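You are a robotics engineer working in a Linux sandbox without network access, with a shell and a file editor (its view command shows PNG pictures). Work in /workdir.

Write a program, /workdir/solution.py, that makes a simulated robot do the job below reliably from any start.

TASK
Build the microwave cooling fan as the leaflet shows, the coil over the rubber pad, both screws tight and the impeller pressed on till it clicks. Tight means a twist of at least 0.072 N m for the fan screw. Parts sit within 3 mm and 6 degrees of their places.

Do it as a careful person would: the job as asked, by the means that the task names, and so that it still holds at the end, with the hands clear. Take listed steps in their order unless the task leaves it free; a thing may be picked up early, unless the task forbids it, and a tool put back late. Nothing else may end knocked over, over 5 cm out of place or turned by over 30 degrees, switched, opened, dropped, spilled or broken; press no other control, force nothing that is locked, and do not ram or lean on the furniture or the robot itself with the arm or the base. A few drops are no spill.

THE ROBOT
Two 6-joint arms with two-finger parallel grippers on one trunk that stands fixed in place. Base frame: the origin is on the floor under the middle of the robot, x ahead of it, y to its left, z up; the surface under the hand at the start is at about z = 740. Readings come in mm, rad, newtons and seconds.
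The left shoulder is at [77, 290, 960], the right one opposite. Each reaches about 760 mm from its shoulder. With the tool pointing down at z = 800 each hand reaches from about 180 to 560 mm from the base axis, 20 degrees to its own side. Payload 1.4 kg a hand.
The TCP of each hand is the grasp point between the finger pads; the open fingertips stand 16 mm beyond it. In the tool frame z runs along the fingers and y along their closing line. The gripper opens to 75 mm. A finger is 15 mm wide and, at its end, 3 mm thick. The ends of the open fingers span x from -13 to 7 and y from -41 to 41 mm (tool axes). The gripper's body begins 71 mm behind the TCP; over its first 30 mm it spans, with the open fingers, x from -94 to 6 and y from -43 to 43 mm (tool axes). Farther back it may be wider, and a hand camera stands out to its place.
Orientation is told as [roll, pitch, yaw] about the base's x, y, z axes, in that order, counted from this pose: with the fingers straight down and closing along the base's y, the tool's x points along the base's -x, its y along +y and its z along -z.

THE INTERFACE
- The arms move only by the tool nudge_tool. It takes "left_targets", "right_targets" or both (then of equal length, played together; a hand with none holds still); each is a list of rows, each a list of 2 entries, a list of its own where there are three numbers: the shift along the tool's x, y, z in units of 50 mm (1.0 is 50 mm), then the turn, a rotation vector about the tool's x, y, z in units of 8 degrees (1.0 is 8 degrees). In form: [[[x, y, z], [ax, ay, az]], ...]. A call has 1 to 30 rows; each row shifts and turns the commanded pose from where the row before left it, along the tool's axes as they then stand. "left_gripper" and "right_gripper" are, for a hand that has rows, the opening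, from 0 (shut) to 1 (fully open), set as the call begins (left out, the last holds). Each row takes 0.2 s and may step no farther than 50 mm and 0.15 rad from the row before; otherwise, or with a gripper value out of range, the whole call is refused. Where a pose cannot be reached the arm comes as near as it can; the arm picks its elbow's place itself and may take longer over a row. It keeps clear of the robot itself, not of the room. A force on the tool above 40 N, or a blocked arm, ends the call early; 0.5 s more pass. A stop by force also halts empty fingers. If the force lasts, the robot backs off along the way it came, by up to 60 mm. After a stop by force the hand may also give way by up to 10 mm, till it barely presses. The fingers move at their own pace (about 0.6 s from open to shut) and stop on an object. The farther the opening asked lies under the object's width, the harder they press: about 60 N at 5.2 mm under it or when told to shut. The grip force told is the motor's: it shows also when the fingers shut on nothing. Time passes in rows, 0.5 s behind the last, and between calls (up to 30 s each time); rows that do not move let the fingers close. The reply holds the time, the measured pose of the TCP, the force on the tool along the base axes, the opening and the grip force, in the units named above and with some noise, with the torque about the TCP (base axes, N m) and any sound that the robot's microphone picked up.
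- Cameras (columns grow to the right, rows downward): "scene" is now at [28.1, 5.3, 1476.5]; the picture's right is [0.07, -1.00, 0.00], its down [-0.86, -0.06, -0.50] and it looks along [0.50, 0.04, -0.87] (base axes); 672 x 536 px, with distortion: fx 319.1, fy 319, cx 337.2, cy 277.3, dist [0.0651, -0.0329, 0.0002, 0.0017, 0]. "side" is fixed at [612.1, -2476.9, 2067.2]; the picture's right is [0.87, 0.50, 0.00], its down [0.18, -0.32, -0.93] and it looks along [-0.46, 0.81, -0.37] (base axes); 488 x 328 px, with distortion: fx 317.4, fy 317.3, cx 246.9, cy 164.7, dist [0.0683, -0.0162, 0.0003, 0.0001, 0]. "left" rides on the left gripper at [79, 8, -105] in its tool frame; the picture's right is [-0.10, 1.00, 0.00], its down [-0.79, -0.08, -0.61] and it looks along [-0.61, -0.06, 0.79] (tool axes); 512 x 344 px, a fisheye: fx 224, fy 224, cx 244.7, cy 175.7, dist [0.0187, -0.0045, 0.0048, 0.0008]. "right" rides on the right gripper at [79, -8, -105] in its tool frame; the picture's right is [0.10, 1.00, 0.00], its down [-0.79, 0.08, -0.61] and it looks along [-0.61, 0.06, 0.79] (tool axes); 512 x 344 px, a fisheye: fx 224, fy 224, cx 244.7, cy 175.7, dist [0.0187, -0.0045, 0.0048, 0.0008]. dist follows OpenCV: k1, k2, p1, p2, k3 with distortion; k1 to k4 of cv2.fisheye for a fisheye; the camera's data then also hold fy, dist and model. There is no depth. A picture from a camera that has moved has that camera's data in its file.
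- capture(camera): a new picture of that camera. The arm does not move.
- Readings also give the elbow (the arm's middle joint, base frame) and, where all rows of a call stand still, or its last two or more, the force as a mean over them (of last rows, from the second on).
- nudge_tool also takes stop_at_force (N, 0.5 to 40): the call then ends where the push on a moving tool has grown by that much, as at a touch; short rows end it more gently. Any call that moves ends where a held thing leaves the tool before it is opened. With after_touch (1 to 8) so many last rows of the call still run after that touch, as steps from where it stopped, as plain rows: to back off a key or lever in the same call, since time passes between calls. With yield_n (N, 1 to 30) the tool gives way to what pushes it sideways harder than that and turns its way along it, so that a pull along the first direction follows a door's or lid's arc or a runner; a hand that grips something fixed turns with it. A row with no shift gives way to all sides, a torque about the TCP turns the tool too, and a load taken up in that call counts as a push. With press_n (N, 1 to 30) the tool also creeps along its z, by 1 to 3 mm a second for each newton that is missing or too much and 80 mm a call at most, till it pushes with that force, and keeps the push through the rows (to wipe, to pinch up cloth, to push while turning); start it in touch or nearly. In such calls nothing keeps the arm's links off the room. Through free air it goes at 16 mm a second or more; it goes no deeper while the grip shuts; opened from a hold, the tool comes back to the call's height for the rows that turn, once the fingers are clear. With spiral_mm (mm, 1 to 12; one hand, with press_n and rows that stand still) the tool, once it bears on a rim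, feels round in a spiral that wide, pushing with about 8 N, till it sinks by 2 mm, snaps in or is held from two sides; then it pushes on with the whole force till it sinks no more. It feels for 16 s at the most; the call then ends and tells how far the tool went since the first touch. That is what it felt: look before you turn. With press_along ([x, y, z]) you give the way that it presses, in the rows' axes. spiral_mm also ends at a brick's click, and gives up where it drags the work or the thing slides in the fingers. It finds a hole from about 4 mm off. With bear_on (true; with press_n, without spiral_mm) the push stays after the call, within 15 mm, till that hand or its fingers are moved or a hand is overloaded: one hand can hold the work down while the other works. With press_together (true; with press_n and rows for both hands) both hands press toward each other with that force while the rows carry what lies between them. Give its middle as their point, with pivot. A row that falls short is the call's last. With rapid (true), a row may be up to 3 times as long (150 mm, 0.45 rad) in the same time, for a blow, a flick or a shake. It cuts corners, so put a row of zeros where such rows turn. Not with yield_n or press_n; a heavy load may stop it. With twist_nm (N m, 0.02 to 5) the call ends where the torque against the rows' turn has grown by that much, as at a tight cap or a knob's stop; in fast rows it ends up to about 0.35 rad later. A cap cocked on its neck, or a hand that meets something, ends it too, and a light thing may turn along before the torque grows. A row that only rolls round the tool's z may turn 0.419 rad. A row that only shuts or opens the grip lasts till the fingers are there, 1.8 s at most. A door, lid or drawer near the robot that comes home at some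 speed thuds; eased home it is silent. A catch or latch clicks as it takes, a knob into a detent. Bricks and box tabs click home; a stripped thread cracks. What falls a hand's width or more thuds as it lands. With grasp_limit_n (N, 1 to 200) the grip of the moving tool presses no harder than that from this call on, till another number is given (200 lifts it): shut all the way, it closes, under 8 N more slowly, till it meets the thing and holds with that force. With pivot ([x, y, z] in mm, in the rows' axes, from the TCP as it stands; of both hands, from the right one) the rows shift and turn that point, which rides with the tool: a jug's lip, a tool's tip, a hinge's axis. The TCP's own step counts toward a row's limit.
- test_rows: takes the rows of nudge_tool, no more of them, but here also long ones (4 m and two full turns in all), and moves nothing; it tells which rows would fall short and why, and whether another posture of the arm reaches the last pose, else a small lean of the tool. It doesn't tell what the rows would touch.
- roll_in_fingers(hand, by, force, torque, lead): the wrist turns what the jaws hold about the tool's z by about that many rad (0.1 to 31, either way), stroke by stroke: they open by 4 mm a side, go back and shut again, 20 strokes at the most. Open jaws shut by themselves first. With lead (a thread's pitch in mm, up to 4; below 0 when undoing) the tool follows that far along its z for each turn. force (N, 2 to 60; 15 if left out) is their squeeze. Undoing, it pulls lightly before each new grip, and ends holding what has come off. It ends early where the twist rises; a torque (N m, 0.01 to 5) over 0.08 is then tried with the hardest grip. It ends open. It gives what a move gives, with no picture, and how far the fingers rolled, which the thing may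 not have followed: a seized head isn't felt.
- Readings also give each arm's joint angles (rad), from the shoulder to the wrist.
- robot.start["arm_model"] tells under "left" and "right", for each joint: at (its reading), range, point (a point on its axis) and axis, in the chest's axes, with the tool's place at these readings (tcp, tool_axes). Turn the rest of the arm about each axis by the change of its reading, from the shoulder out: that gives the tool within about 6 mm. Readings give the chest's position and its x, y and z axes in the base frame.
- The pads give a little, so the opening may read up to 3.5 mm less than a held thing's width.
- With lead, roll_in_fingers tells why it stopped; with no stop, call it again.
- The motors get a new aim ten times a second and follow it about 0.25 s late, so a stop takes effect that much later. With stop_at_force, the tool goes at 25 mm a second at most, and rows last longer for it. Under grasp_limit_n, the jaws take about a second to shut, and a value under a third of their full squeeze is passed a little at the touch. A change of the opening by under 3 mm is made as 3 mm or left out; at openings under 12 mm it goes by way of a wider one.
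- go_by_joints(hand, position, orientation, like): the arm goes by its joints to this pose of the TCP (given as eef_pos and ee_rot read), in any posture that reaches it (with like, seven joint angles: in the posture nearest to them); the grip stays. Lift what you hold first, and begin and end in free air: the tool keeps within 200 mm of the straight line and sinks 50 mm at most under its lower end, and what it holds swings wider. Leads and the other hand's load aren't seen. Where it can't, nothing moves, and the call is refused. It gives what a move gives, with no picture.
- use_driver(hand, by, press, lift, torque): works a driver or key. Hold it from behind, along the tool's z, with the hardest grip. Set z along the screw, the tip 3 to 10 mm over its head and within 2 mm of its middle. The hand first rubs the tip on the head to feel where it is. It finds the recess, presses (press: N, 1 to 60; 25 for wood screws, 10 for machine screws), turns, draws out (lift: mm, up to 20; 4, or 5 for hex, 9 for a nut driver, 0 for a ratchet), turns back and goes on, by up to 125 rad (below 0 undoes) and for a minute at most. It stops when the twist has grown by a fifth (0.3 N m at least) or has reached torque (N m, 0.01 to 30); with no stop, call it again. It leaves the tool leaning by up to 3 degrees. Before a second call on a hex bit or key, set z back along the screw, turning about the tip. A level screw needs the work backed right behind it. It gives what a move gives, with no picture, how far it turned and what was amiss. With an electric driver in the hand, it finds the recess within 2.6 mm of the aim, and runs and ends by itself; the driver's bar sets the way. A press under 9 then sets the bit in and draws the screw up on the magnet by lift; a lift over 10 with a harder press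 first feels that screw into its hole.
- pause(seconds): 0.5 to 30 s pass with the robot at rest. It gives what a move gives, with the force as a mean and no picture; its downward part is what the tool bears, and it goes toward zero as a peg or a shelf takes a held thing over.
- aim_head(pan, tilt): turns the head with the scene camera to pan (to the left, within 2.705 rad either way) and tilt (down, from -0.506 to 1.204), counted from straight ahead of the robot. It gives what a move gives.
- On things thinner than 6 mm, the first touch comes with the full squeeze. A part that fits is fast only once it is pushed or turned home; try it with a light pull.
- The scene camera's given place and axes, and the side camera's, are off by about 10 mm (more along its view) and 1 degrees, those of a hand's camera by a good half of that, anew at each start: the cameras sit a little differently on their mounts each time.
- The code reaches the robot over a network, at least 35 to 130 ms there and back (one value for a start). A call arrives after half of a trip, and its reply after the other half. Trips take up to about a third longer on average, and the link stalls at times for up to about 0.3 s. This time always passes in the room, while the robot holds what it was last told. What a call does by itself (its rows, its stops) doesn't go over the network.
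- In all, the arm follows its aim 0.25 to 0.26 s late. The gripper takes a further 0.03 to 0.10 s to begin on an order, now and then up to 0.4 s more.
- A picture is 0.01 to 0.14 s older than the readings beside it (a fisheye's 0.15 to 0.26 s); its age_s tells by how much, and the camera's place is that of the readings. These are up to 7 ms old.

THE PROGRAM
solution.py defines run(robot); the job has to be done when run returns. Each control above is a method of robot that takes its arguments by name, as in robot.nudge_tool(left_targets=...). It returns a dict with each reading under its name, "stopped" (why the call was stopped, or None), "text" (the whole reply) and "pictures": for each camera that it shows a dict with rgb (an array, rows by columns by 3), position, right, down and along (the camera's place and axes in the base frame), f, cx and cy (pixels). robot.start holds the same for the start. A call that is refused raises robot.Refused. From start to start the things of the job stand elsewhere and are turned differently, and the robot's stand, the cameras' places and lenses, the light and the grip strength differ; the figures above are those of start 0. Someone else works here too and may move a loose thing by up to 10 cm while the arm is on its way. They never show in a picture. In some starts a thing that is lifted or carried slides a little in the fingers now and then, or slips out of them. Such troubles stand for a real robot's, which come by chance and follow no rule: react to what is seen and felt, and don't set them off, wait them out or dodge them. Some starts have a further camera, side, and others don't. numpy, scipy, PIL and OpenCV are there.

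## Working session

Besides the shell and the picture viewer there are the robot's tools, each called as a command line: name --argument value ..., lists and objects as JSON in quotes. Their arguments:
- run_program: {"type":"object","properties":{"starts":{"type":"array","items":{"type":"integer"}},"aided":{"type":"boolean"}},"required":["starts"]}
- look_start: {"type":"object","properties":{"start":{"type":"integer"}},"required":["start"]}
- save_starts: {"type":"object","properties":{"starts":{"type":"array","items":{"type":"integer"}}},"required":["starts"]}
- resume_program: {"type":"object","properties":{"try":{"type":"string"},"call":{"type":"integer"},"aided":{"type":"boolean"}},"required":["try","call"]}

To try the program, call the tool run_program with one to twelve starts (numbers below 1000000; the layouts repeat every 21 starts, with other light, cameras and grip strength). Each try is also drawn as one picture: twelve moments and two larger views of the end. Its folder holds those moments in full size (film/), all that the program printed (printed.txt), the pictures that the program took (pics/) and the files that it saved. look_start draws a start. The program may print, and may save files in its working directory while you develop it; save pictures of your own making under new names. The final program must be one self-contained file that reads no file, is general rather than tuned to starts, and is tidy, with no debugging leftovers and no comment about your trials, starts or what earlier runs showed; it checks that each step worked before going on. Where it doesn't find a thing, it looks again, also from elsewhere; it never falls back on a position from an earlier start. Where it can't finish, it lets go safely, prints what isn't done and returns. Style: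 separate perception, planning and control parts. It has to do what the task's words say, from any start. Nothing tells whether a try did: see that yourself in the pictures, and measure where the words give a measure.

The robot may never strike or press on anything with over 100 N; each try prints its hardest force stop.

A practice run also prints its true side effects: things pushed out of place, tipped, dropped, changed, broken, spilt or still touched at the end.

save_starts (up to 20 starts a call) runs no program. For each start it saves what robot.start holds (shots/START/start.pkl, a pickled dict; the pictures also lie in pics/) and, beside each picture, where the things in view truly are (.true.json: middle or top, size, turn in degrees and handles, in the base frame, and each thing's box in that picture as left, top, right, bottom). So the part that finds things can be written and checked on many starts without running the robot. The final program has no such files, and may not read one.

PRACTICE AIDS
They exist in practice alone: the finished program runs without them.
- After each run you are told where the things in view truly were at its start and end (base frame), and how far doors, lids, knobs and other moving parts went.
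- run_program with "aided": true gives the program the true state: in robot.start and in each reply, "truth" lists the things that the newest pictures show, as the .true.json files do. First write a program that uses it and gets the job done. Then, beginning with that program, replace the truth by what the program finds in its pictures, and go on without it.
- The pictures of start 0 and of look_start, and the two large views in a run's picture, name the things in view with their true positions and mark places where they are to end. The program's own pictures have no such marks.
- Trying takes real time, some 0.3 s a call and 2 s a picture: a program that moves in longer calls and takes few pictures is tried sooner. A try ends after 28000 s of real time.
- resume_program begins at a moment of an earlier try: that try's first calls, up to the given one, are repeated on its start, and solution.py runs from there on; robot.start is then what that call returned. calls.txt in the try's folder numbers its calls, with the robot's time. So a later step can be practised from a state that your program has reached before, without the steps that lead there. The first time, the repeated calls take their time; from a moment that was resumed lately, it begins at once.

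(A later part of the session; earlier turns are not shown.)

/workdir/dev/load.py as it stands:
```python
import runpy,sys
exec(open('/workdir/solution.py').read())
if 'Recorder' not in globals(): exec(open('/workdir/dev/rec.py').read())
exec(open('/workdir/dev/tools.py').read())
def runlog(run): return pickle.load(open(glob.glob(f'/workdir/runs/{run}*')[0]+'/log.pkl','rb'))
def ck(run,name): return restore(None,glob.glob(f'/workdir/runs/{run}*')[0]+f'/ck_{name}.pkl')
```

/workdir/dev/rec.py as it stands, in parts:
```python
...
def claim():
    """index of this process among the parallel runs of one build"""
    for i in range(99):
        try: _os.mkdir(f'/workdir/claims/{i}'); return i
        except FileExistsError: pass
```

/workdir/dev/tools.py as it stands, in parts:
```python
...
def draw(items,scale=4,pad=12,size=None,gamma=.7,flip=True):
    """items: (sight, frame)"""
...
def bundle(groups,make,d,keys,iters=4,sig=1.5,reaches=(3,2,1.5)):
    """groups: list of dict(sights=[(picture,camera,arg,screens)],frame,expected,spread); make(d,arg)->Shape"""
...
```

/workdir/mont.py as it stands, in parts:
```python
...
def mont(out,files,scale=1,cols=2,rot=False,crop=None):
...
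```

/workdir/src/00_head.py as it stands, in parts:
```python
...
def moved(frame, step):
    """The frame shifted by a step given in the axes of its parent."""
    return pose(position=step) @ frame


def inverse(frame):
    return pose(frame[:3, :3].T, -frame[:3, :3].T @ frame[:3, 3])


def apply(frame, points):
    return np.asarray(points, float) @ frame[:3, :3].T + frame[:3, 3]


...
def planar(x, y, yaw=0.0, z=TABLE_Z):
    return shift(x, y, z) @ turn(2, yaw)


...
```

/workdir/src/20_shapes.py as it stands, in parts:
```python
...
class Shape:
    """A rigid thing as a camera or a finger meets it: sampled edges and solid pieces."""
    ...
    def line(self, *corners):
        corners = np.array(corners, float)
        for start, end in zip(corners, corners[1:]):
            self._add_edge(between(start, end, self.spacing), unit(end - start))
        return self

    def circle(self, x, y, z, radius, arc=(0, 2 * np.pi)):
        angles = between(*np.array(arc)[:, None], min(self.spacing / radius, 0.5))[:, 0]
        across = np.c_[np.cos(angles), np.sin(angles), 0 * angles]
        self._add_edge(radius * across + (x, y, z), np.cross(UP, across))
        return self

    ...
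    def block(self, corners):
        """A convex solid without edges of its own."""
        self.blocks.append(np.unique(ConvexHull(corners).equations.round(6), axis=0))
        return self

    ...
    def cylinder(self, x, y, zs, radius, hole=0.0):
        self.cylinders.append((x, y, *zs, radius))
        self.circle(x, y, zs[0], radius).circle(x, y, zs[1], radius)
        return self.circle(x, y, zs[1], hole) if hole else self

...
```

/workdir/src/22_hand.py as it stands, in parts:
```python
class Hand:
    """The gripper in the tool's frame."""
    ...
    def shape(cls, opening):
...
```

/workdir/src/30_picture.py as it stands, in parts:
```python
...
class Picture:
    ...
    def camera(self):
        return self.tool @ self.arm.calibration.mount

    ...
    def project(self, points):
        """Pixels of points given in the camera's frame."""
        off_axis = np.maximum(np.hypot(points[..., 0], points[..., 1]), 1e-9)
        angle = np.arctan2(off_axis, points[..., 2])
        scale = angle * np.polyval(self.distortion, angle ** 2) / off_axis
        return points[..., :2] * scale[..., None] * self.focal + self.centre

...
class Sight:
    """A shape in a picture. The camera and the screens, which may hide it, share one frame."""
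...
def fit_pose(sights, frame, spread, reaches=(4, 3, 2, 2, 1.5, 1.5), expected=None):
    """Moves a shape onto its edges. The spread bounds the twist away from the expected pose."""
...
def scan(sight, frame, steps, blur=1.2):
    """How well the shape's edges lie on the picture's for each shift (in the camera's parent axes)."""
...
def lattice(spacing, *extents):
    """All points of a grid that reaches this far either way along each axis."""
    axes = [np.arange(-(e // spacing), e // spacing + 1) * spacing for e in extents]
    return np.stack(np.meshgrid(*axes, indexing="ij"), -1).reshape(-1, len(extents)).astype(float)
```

```bash
cd /workdir; for d in runs/015*; do echo == $d; grep -v "base q" $d/say.txt; done
```

```text
== runs/015_start106
EXPERIMENT 5
right q 0.65 n 333 [-1.83 -1.52  1.2   7.08  1.76 -0.74]
rms 0.69801751318544
 see  q 0.64 [277.35 -78.53 737.86] in tool [-1.69  4.78 46.67] tool [274.77 -82.82 784.54]
  trim (-1.8 0.4) (0.0 1.0)
 touch [0.99 2.77 3.07]
 see  q 0.47 [277.88 -77.96 737.76] in tool [-0.03 -2.22 21.19] tool [278.46 -75.67 758.93]
 held 0.0 0.0 [ 2.73  0.   17.  ]
 see  q 0.22 [277.54 -69.96 841.87] in tool [ 3.28  0.3  17.  ] tool [280.74 -71.2  858.84]
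  trim (-3.5 3.6) (0.3 0.2)
HOOK from [ 2.3  -0.06  0.22] pushed [2.41 0.15 2.16] end [ 1.3  -0.87  1.81] --
  trim (0.6 1.5) (-0.3 -0.0)
HOOK from [ 1.31 -0.79  0.09] pushed [ 2.21 -1.64  2.2 ] end [ 1.13 -1.41  1.94] --
  trim (-1.5 3.2) (0.0 0.6) (0.0 -0.1)
HOOK from [1.61 1.11 0.17] pushed [2.37 1.46 1.62] end [1.44 1.32 1.38] --
  trim (-0.9 2.5) (-0.2 -0.0)
HOOK from [0.94 0.49 0.09] pushed [1.2  0.65 1.54] end [0.88 0.6  1.13] --
  trim (-1.6 2.2) (0.1 0.8) (1.2 1.1)
HOOK from [ 3.91 -0.64  0.31] pushed [ 4.45 -0.72  1.73] end [ 4.14 -0.42  1.86] --
  trim (-2.8 3.3) (-0.4 -0.0)
HOOK from [2.45 0.13 0.22] pushed [3.52 0.7  1.51] end [ 1.98 -0.07  1.47] --
  trim (-1.0 3.6) (-0.2 -0.3)
HOOK from [0.99 0.29 0.09] pushed [1.38 1.12 2.94] end [-0.44  0.37  2.33] --
  trim (-3.0 1.8) (0.2 -0.1)
HOOK from [3.04 0.44 0.29] pushed [3.04 0.53 1.65] end [ 0.7  -0.2   1.65] --
  trim (0.9 3.5) (-0.3 0.1)
HOOK from [0.76 0.33 0.06] pushed [1.64 0.83 2.25] end [0.28 0.45 1.47] --
  trim (-2.1 1.6) (0.5 0.1)
HOOK from [ 2.34 -0.19  0.21] pushed [3.31 0.53 1.04] end [2.12 0.2  1.03] --
  trim (-1.4 2.2) (0.2 -0.2)
HOOK from [2.03 1.02 0.19] pushed [2.74 1.48 1.77] end [1.54 0.6  1.76] --
  trim (-1.7 2.1) (-0.2 0.2)
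HOOK from [ 1.98 -0.26  0.17] pushed [2.6  0.23 2.21] end [ 0.94 -0.11  1.86] --
[([462.0, -37.0, 776.0], -91.0, 0)] 0.0 0.1
 see  q 0.13 [462.59 -60.37 831.4 ] in tool [ 2.16  0.59 16.99] tool [463.66 -62.43 848.38]
CHECKPOINT out call 118
== runs/015_start127
EXPERIMENT 2
right q 0.74 n 332 [-0.06 -1.84  1.22  1.68 -0.81  0.36]
rms 0.7034247134897035
 see  q 0.58 [ 363.96 -178.99  739.29] in tool [ 1.06  2.   46.79] tool [ 363.62 -181.13  786.08]
  trim (-5.5 -0.6) (1.3 -0.5) (0.9 -0.4)
 touch [0.95 0.09 0.15]
 see  q 0.58 [ 365.44 -179.78  738.31] in tool [-0.95 -0.38 19.13] tool [ 365.   -178.87  757.44]
 held 12.0 58.7 [ 0.41  0.   17.  ]
 see  q 0.54 [ 366.76 -177.34  839.45] in tool [-0.53  0.6  16.99] tool [ 366.04 -177.6   856.44]
  trim (0.2 2.6) (0.5 -0.3) (0.4 -0.5)
HOOK from [2.37 0.69 0.15] pushed [ 0.81 -0.23 -4.25] end [  1.74  -1.04 -16.84] IN
  trim (-1.8 0.9) (-0.4 -0.2)
HOOK from [1.04 0.02 0.08] pushed [ 0.01 -0.66 -5.01] end [  0.73  -0.95 -17.57] IN
  trim (-2.0 0.6) (0.4 0.1)
HOOK from [ 2.85 -0.95  0.2 ] pushed [ 3.64 -1.4  -1.37] end [ 2.9   0.1  -1.06] --
  trim (-1.0 1.2) (0.1 0.1)
HOOK from [ 1.16 -0.81  0.08] pushed [ 0.09 -0.64 -4.21] end [  0.98  -1.18 -17.28] IN
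  trim (-1.2 2.5) (-0.8 0.0) (0.0 -0.1)
HOOK from [1.52 0.05 0.11] pushed [-0.18 -0.7  -3.3 ] end [  0.58  -1.48 -16.03] IN
  trim (-0.3 2.4) (-0.2 0.0)
HOOK from [0.82 0.59 0.06] pushed [ 0.37 -0.27 -6.3 ] end [  1.16  -0.82 -19.74] IN
  trim (-1.8 1.7) (0.4 -0.0)
HOOK from [ 2.74 -0.29  0.21] pushed [ 0.09 -0.56 -5.  ] end [  0.79  -1.27 -17.93] IN
  trim (-1.5 0.8) (-0.5 -0.2)
HOOK from [ 0.97 -0.43  0.07] pushed [-0.48 -0.29 -4.83] end [  0.06  -0.54 -18.14] IN
  trim (-0.4 2.9) (-0.6 -0.2) (-0.0 -0.2)
HOOK from [1.77 0.43 0.12] pushed [ 0.51 -0.47 -6.49] end [  0.91  -0.96 -19.69] IN
  trim (-1.5 0.4) (0.1 0.3)
HOOK from [ 1.19 -0.73  0.08] pushed [-0.02 -0.66 -4.14] end [  0.93  -1.38 -18.24] IN
  trim (-1.5 -0.3) (-0.0 -0.2)
HOOK from [ 1.38 -0.6   0.09] pushed [-0.69 -0.72 -4.74] end [  0.24  -1.02 -18.86] IN
  trim (-1.8 1.8) (0.8 -0.0) (0.2 0.0)
HOOK from [3.12 0.92 0.22] pushed [ 0.5   0.25 -3.64] end [  1.39  -0.57 -16.92] IN
[([462.0, -37.0, 776.0], -91.0, 0)] 12.2 57.8
 see  q 0.57 [461.63 -62.48 831.89] in tool [-0.96 -0.17 17.  ] tool [461.15 -61.68 848.89]
CHECKPOINT out call 121
== runs/015_start22
EXPERIMENT 1
right q 0.72 n 332 [-0.8  -2.03  1.72  2.23  2.   -0.91]
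rms 0.7576751785639041
7.2 58.3 [([462.0, -37.0, 776.0], -91.0, 0)]
lift [-13.54  -6.87   4.11] [-0.7, -0.4, -13.9] [ -0.33  53.76  46.63 -33.42  -2.65   0.13]
[([452.0, -44.0, 780.0], -97.0, 3)]
drag [-13.39  -3.43   7.02] [-4.7, -15.5, 8.9] [-68.67 -23.8   10.67 209.7  120.2  -65.57]
[([450.0, -42.0, 782.0], -97.0, 5)]
CHECKPOINT out call 33
== runs/015_start43
EXPERIMENT 4
right q 0.71 n 332 [ 0.87 -1.2   1.36 -0.8   2.44 -4.28]
rms 0.731323021938589
 see  q 0.16 [280.29 -80.59 740.  ] in tool [-5.27  3.87 45.57] tool [274.52 -83.31 785.6 ]
  trim (-3.3 -0.4) (-0.2 -0.4)
 touch [ 0.29 -0.2   0.15]
 see  q 0.17 [283.41 -76.96 740.02] in tool [-2.    4.35 18.07] tool [280.75 -80.64 758.15]
 held 0.7 0.1 [-1.29  0.   17.  ]
 see  q 0.12 [284.03 -76.91 840.96] in tool [-1.39 -0.32 17.  ] tool [282.85 -76.53 857.97]
  trim (-1.5 1.4) (0.1 -0.3)
PECK from [0.08 0.35 0.02] landed [0.25 0.82 1.66] -- wiggled [0.49 1.04 1.47] --
  trim (2.2 1.6) (0.3 -0.0)
PECK from [-0.61 -0.08 -0.14] landed [-0.82  0.27  0.95] -- wiggled [-0.31  0.27  1.17] --
  trim (0.9 1.7) (0.1 -0.1)
PECK from [ 0.32 -0.16  0.07] landed [0.27 0.01 1.43] -- wiggled [ 0.63 -0.02  1.52] --
  trim (2.2 3.1) (-0.0 -0.2)
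PECK from [-0.58  0.28 -0.13] landed [-0.8   0.64  1.45] -- wiggled [-0.3   0.85  1.23] --
  trim (1.8 1.7) (0.9 0.1) (-1.4 -2.1)
PECK from [-2.03  1.71 -0.46] landed [-3.27  4.79  1.3 ] -- wiggled [-3.28  4.67  1.23] --
  trim (-0.3 2.2) (-0.4 -0.2) (-0.5 -0.2)
PECK from [0.24 0.7  0.06] landed [0.25 0.77 1.2 ] -- wiggled [0.52 1.63 1.16] --
  trim (-1.6 2.2) (-0.5 -0.2) (0.3 -0.2)
PECK from [0.97 0.84 0.24] landed [1.39 1.41 1.4 ] -- wiggled [1.49 1.39 1.61] --
  trim (3.1 2.0) (1.1 0.1) (0.3 -1.7)
PECK from [0.31 1.98 0.08] landed [0.   2.5  1.16] -- wiggled [0.33 2.69 1.23] --
  trim (-1.4 1.5) (-1.1 -0.0) (0.5 -0.3)
PECK from [1.4  0.5  0.34] landed [1.08 0.78 1.41] -- wiggled [1.68 1.46 1.79] --
  trim (1.1 2.5) (0.4 0.3) (0.0 0.3)
PECK from [-0.1  -0.5  -0.03] landed [-0.39  0.1   1.17] -- wiggled [0.25 0.04 1.14] --
  trim (0.8 1.9) (-0.9 -0.3) (-1.1 -2.2)
PECK from [-2.03  2.16 -0.46] landed [-2.54  3.86  1.19] -- wiggled [-2.04  4.3   1.26] --
  trim (-0.4 1.0) (-0.5 -0.5) (0.4 -0.5)
PECK from [1.52 0.47 0.36] landed [1.72 0.46 1.63] -- wiggled [2.2  0.81 1.8 ] --
[([462.0, -37.0, 776.0], -91.0, 0)] 0.7 0.0
 see  q 0.10 [464.73 -58.3  837.29] in tool [-1.47 -0.44 17.  ] tool [464.2  -57.08 854.31]
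CHECKPOINT out call 124
== runs/015_start64
EXPERIMENT 3
right q 0.76 n 332 [ 0.05 -1.17  1.02  3.17  0.9  -1.  ]
rms 0.7984023395436693
 see  q 0.64 [ 363.71 -179.63  739.39] in tool [ 0.51  1.66 45.94] tool [ 363.31 -181.2   785.34]
  trim (-5.8 -1.1) (-1.1 0.2) (0.4 0.2)
 touch [-0.18  0.51 -0.4 ]
 see  q 0.51 [ 364.26 -178.88  738.65] in tool [-0.47  0.61 18.34] tool [ 363.62 -179.2   757.  ]
 held 12.2 58.2 [ 0.38  0.   17.  ]
 see  q 0.56 [ 364.73 -179.18  840.07] in tool [-0.38 -0.16 16.99] tool [ 364.57 -178.94  857.07]
  trim (-0.1 1.7) (-0.2 -0.4)
PECK from [-0.18  0.33 -0.04] landed [  0.41  -1.25 -12.65] IN wiggled [  0.41  -1.25 -12.65] IN
  trim (0.9 2.8) (0.1 -0.7) (0.2 0.1)
PECK from [-0.05  0.07 -0.01] landed [  0.93  -1.2  -12.29] IN wiggled [  0.93  -1.2  -12.29] IN
  trim (1.3 1.7) (0.2 0.2)
PECK from [-0.52 -0.61 -0.13] landed [  0.99  -1.61 -11.95] IN wiggled [  0.99  -1.61 -11.95] IN
  trim (0.7 1.3) (-0.1 -0.3)
PECK from [-0.64  0.57 -0.15] landed [-0.84  1.14  1.28] -- wiggled [ 1.35 -0.77 -9.85] IN
  trim (1.0 2.7) (0.1 -0.0)
PECK from [-0.98 -0.47 -0.25] landed [-1.23 -0.01  1.11] -- wiggled [  0.95  -1.09 -10.73] IN
  trim (-0.4 2.2) (-0.6 -0.2) (-0.6 -0.2)
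PECK from [-0.92  0.56 -0.22] landed [-1.    0.91  0.78] -- wiggled [  0.85  -1.34 -11.6 ] IN
  trim (-0.1 2.3) (-0.0 -0.0)
PECK from [0.4  0.52 0.1 ] landed [  1.2   -1.35 -12.16] IN wiggled [  1.2   -1.35 -12.16] IN
  trim (0.7 1.8) (0.3 -0.1)
PECK from [0.04 0.02 0.01] landed [  0.81  -1.21 -10.15] IN wiggled [  0.81  -1.21 -10.15] IN
  trim (0.1 1.8) (0.3 -0.0)
PECK from [0.37 0.45 0.1 ] landed [  1.22  -1.4  -12.39] IN wiggled [  1.22  -1.4  -12.39] IN
  trim (-0.7 1.0) (-0.4 -0.2) (0.2 -0.1)
PECK from [ 1.15 -0.12  0.28] landed [  1.33  -0.83 -11.35] IN wiggled [  1.33  -0.83 -11.35] IN
  trim (-0.4 2.0) (-0.6 0.2) (0.6 0.2)
PECK from [ 0.33 -0.05  0.08] landed [  0.92  -1.41 -10.72] IN wiggled [  0.92  -1.41 -10.72] IN
  trim (-1.9 0.5) (0.2 -0.2)
PECK from [ 1.09 -0.01  0.28] landed [  1.41  -1.07 -11.63] IN wiggled [  1.41  -1.07 -11.63] IN
[([462.0, -37.0, 776.0], -91.0, 0)] 12.0 57.4
 see  q 0.60 [462.05 -60.64 832.47] in tool [-0.09  0.78 17.  ] tool [461.89 -61.12 849.48]
CHECKPOINT out call 112
== runs/015_start85
EXPERIMENT 0
A [-2.48  1.34  4.98] [5.38 1.71 3.3 ]
B [-11.8   -5.94  -7.53] [2.93 1.8  1.89]
C [-3.28  0.18  4.62] [5.35 2.63 2.19]
D [-3.34  1.02  5.06] [3.89 3.94 2.61]
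E [-7.97 -0.26  0.41] [3.52 2.74 2.51]
F [-1.26  1.7   5.61] [5.41 1.95 3.21]
direct 0 2>0 2>-0 4>14 5>0 5>0 5>0 5>-1 6>1 6>0 7>0 7>0 7>2 8>12 8>3 9>0 9>18 9>1 9>0 10>-0 10>0 11>-0 11>0 11>0 13>8 13>7 13>-0 13>5 15>11 15>10 16>21
direct 1 4>3 4>3 4>2 4>7 5>2 5>2 5>5 5>3 6>1 6>6 8>1 8>9 10>9 11>9 11>10 11>10 12>12 12>5 12>10 12>8 13>11 13>8 14>10 14>11 14>9 14>9 15>13 15>9 15>10 15>9
direct 2 2>1 4>2 4>0 4>13 4>9 5>11 5>10 5>0 5>10 6>9 6>2 6>9 6>9 7>9 7>9 7>15 8>18 8>9 8>10 8>10 9>8 10>14 10>10 11>18 11>9 12>13 13>20 13>19 15>18 15>19
CHECKPOINT out call 116
```

```bash
cd /workdir
cat > t.py <<'EOF'
exec(open('dev/load.py').read())
st,log=runlog('015_start106')
for n,k,r in log[14:34]:
    if n=='nudge_tool': print(round(r['t'],1),{a:b for a,b in k.items() if 'targets' not in a},r['right_gripper_width'],r['right_gripper_force'],r['right_eef_pos'])
    else: print(n,[t['centre'] for t in r.get('truth',[]) if 'gromm' in t['name']])
st,log=runlog('015_start22')
for n,k,r in log[-12:]:
    if n=='nudge_tool': print(round(r['t'],1),r['right_gripper_width'],r['right_ft_force'],r['right_moment'],r['right_eef_pos'])
EOF
python t.py
```

```text
capture [[271.0, -81.0, 745.0], [249.0, -10.0, 745.0]]
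29.1 {'right_gripper': 1.0} 74.9 0.0 [420.1, -67.9, 917.1]
capture [[271.0, -81.0, 745.0], [249.0, -10.0, 745.0]]
33.4 {'right_gripper': 1.0} 74.9 0.0 [411.8, -101.3, 885.6]
capture [[271.0, -81.0, 745.0], [249.0, -10.0, 745.0]]
38.0 {} 74.9 0.0 [248.7, -398.7, 927.1]
41.6 {'right_gripper': 0.5333333333333333} 39.9 0.0 [270.4, -83.8, 863.6]
44.1 {} 39.9 0.0 [268.8, -86.0, 783.2]
capture [[271.0, -81.0, 745.0], [249.0, -10.0, 745.0]]
46.5 {} 39.9 0.1 [273.6, -79.5, 762.5]
48.5 {} 39.9 0.1 [274.6, -77.9, 762.3]
50.1 {} 39.9 0.0 [271.3, -79.8, 756.7]
capture [[271.0, -81.0, 745.0], [249.0, -10.0, 745.0]]
56.7 {'grasp_limit_n': 3, 'right_gripper': 0.0} 28.1 3.1 [272.5, -76.3, 756.4]
59.3 {} 0.0 0.0 [275.7, -73.9, 857.1]
capture [[272.0, -72.0, 745.0], [249.0, -10.0, 745.0]]
62.3 {} 0.0 0.1 [457.8, -63.1, 856.6]
64.5 {} 0.0 0.0 [458.3, -63.3, 832.1]
capture [[272.0, -72.0, 745.0], [249.0, -10.0, 745.0]]
66.6 {} 0.0 0.1 [458.3, -57.5, 832.5]
45.2 30.0 [0.6, -0.1, -1.0] [-0.02, 0.02, 0.0] [459.6, -60.8, 783.9]
47.0 7.2 [1.5, 0.2, 0.8] [0.06, 0.04, 0.1] [459.5, -60.9, 784.0]
50.1 7.2 [-0.7, -0.4, -13.9] [-0.1, 0.0, -0.03] [447.9, -67.9, 791.7]
52.8 7.2 [-2.5, -1.3, 5.0] [0.45, 0.03, 0.02] [445.5, -68.6, 783.9]
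59.4 7.2 [-4.5, -16.4, 9.0] [0.87, -0.24, 0.1] [443.4, -58.9, 791.4]
60.6 7.2 [-4.7, -15.5, 8.9] [0.77, -0.19, 0.06] [443.5, -58.8, 791.4]
62.1 41.4 [-2.3, -11.8, 5.9] [0.3, -0.03, -0.03] [449.8, -47.5, 784.8]
64.7 40.3 [-1.1, -1.1, -0.1] [-0.01, -0.03, -0.03] [453.2, -53.8, 866.5]
```

```bash
cd /workdir && cat > t.py <<'EOF'
exec(open('dev/load.py').read())
o=[x for x in ck('011','pics') if x[0]=='fan impeller']
def make(d,_):
    return Shape(2).cylinder(0,0,(0,d['top']),d['r'])
ims=[];G=[]
for n,t,p in o:
    M=planar(*t['centre'][:2],np.radians(t['yaw'])); sh=Shape(1.5).circle(0,0,26,9); S=Sight(p,sh,p.camera); st=lattice(.7,7,7,0); M=moved(M,st[scan(S,M,st).argmax()]); f=fit_pose([S],M,[3,3,2,1e-4,1e-4,1e-4]); print(f.frame[:3,3],f.quality,t['yaw'],p.camera[:3,3]); G.append((p,f.frame))
for p,M in G[1:4]:
    g=np.stack(np.meshgrid(np.arange(-55,55,.2),np.arange(55,-55,-.2),[10]),-1)[:,:,0]; px=p.project(apply(inverse(p.camera)@M,g)).astype(np.float32)
    im=cv2.remap(p.rgb[...,::-1].copy(),px,None,cv2.INTER_CUBIC)
    for r in(10,20,30,40,50): cv2.circle(im,(275,275),r*5,(0,200,0),1)
    cv2.line(im,(275,275),(550,275),(0,0,255),1); ims.append(im); print(apply(inverse(M),p.camera[:3,3]))
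mont('v/a.png',ims,1,3); pickle.dump([M for p,M in G],open('imp.pkl','wb'))
EOF
python t.py
```

```text
[ 519.41 -188.75  739.69] 0.23604150368549764 81.0 [ 477.15 -205.26  840.74]
[ 526.05 -183.23  740.3 ] 0.18558807091493112 81.0 [ 532.4  -251.15  810.23]
[ 530.53 -185.41  740.08] 0.2726252085496544 81.0 [457.26 -77.25 860.42]
[ 529.48 -190.64  740.28] 0.26900184352577766 81.0 [ 447.42 -184.13  802.48]
[ 516.24 -180.95  739.99] 0.3074471925359846 81.0 [ 447.31 -285.58  819.73]
[-66.09 -16.9   69.92]
[ 95.36  89.29 120.35]
[-6.41 82.07 62.2 ]
```

View /workdir/v/a.png

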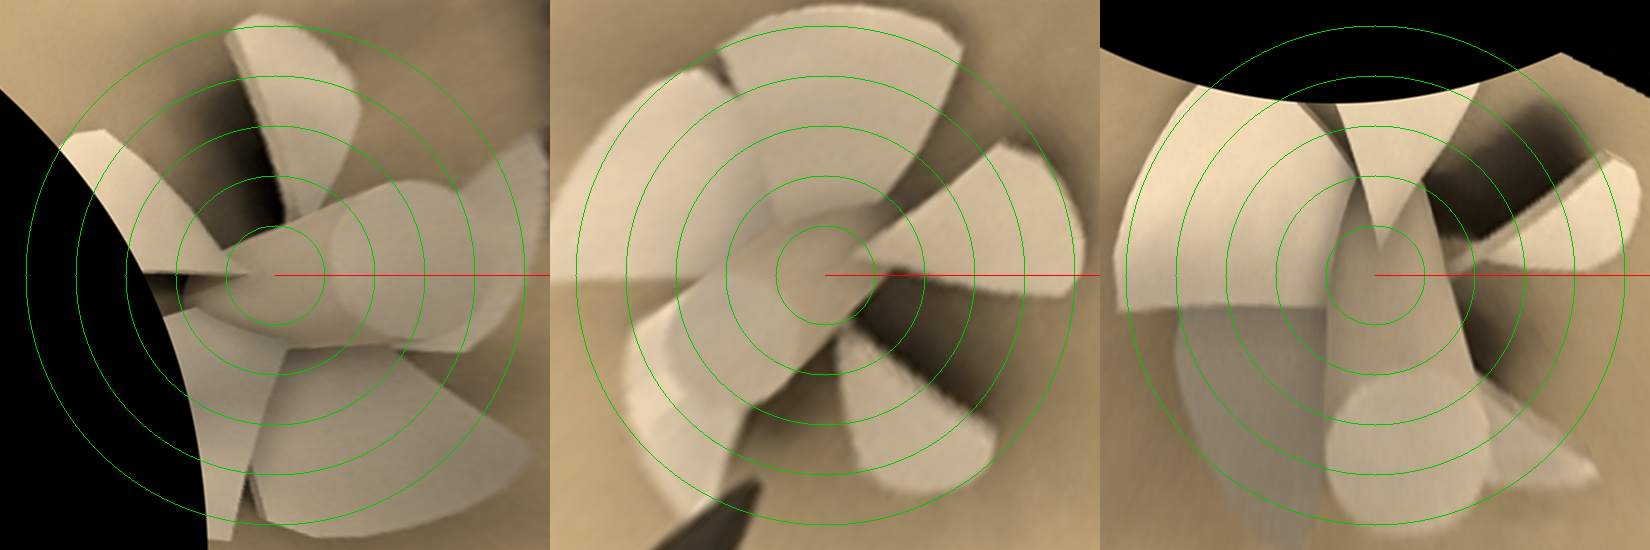

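```bash
cd /workdir && cat > t.py <<'EOF'
exec(open('dev/load.py').read())
o=[x for x in ck('011','pics') if x[0]=='fan impeller']
def pol(r,a,z): return (r*np.cos(a/50),r*np.sin(a/50),z)
def make(d,_):
    s=Shape(3).cylinder(0,0,(0,d['top']),d['r'])
    for k in range(5):
        o=k*2*np.pi/5*50
        P=np.array([pol(d['r'],o+d['a0'],d['z0']),pol(30,o+d['a1'],d['z1']),pol(d['R0'],o+d['a2'],d['z2']),pol(d['R1'],o+d['a2']*.72+d['b2']*.28,d['z2']*.72+d['y2']*.28),pol(d['R1'],o+d['a2']*.28+d['b2']*.72,d['z2']*.28+d['y2']*.72),pol(d['R2'],o+d['b2'],d['y2']),pol(30,o+d['b1'],d['y1']),pol(d['r'],o+d['b0'],d['y0'])])
        s.line(*P); s.block(np.vstack([P-[0,0,1.8],P-[0,0,2.2]]))
    return s
d=dict(r=12,top=26,a0=-22,z0=2,a1=-22,z1=3,a2=-20,z2=4,R0=49,R1=51,R2=49,b2=20,y2=15,b1=22,y1=16,b0=22,y0=16)
best=(0,)
for yaw in np.radians(np.arange(0,72,3)):
    tot=0;F=[]
    for n,t,p in o:
        M=planar(*t['centre'][:2],yaw); S=Sight(p,make(d,0),p.camera,[(Hand.shape(75),p.tool)]); st=lattice(1.,8,8,0); sc=scan(S,M,st,2.); tot+=sc.max(); F.append(moved(M,st[sc.argmax()]))
    if tot>best[0]: best=(tot,F,yaw)
print(best[0],np.degrees(best[2]))
G=[dict(sights=[(p,p.camera,0,[(Hand.shape(75),p.tool)])],frame=M,expected=M,spread=[4,4,1.5,.008,.008,.02]) for (n,t,p),M in zip(o,best[1])]
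bundle(G,make,d,list(d),5,sig=4,reaches=(6,4)); bundle(G,make,d,[k for k in d if k!='top'],6,sig=3,reaches=(3,2)); print([g['frame'][:3,3] for g in G])
mont('v/a.png',[draw([(g['S'][0],g['frame'])],size=560,pad=6,gamma=1.2) for g in G[1:4]],1,3)
EOF
python t.py
```

```text
3.602421820741589 18.0
quality 0.58 r=11.61(0.09) top=26.47(0.26) a0=-24.17(1.29) z0=0.73(0.55) a1=-25.43(0.47) z1=3.54(0.27) a2=-20.07(0.45) z2=3.40(0.26) R0=49.06(0.36) R1=53.22(0.36) R2=50.11(0.37) b2=21.47(0.45) y2=15.07(0.26) b1=20.92(0.45) y1=15.42(0.25) b0=17.53(0.60) y0=15.44(0.26)
quality 0.71 r=11.54(0.08) a0=-30.44(0.68) z0=3.42(0.24) a1=-25.45(0.46) z1=3.39(0.19) a2=-20.19(0.44) z2=3.39(0.18) R0=49.04(0.34) R1=53.27(0.34) R2=49.36(0.34) b2=22.54(0.43) y2=15.34(0.11) b1=20.22(0.44) y1=15.41(0.11) b0=17.64(0.58) y0=15.44(0.14)
[array([ 528.17, -186.88,  739.77]), array([ 529.3 , -183.39,  741.15]), array([ 528.71, -187.37,  739.43]), array([ 528.28, -188.18,  740.23]), array([ 530.95, -182.22,  740.03])]
```

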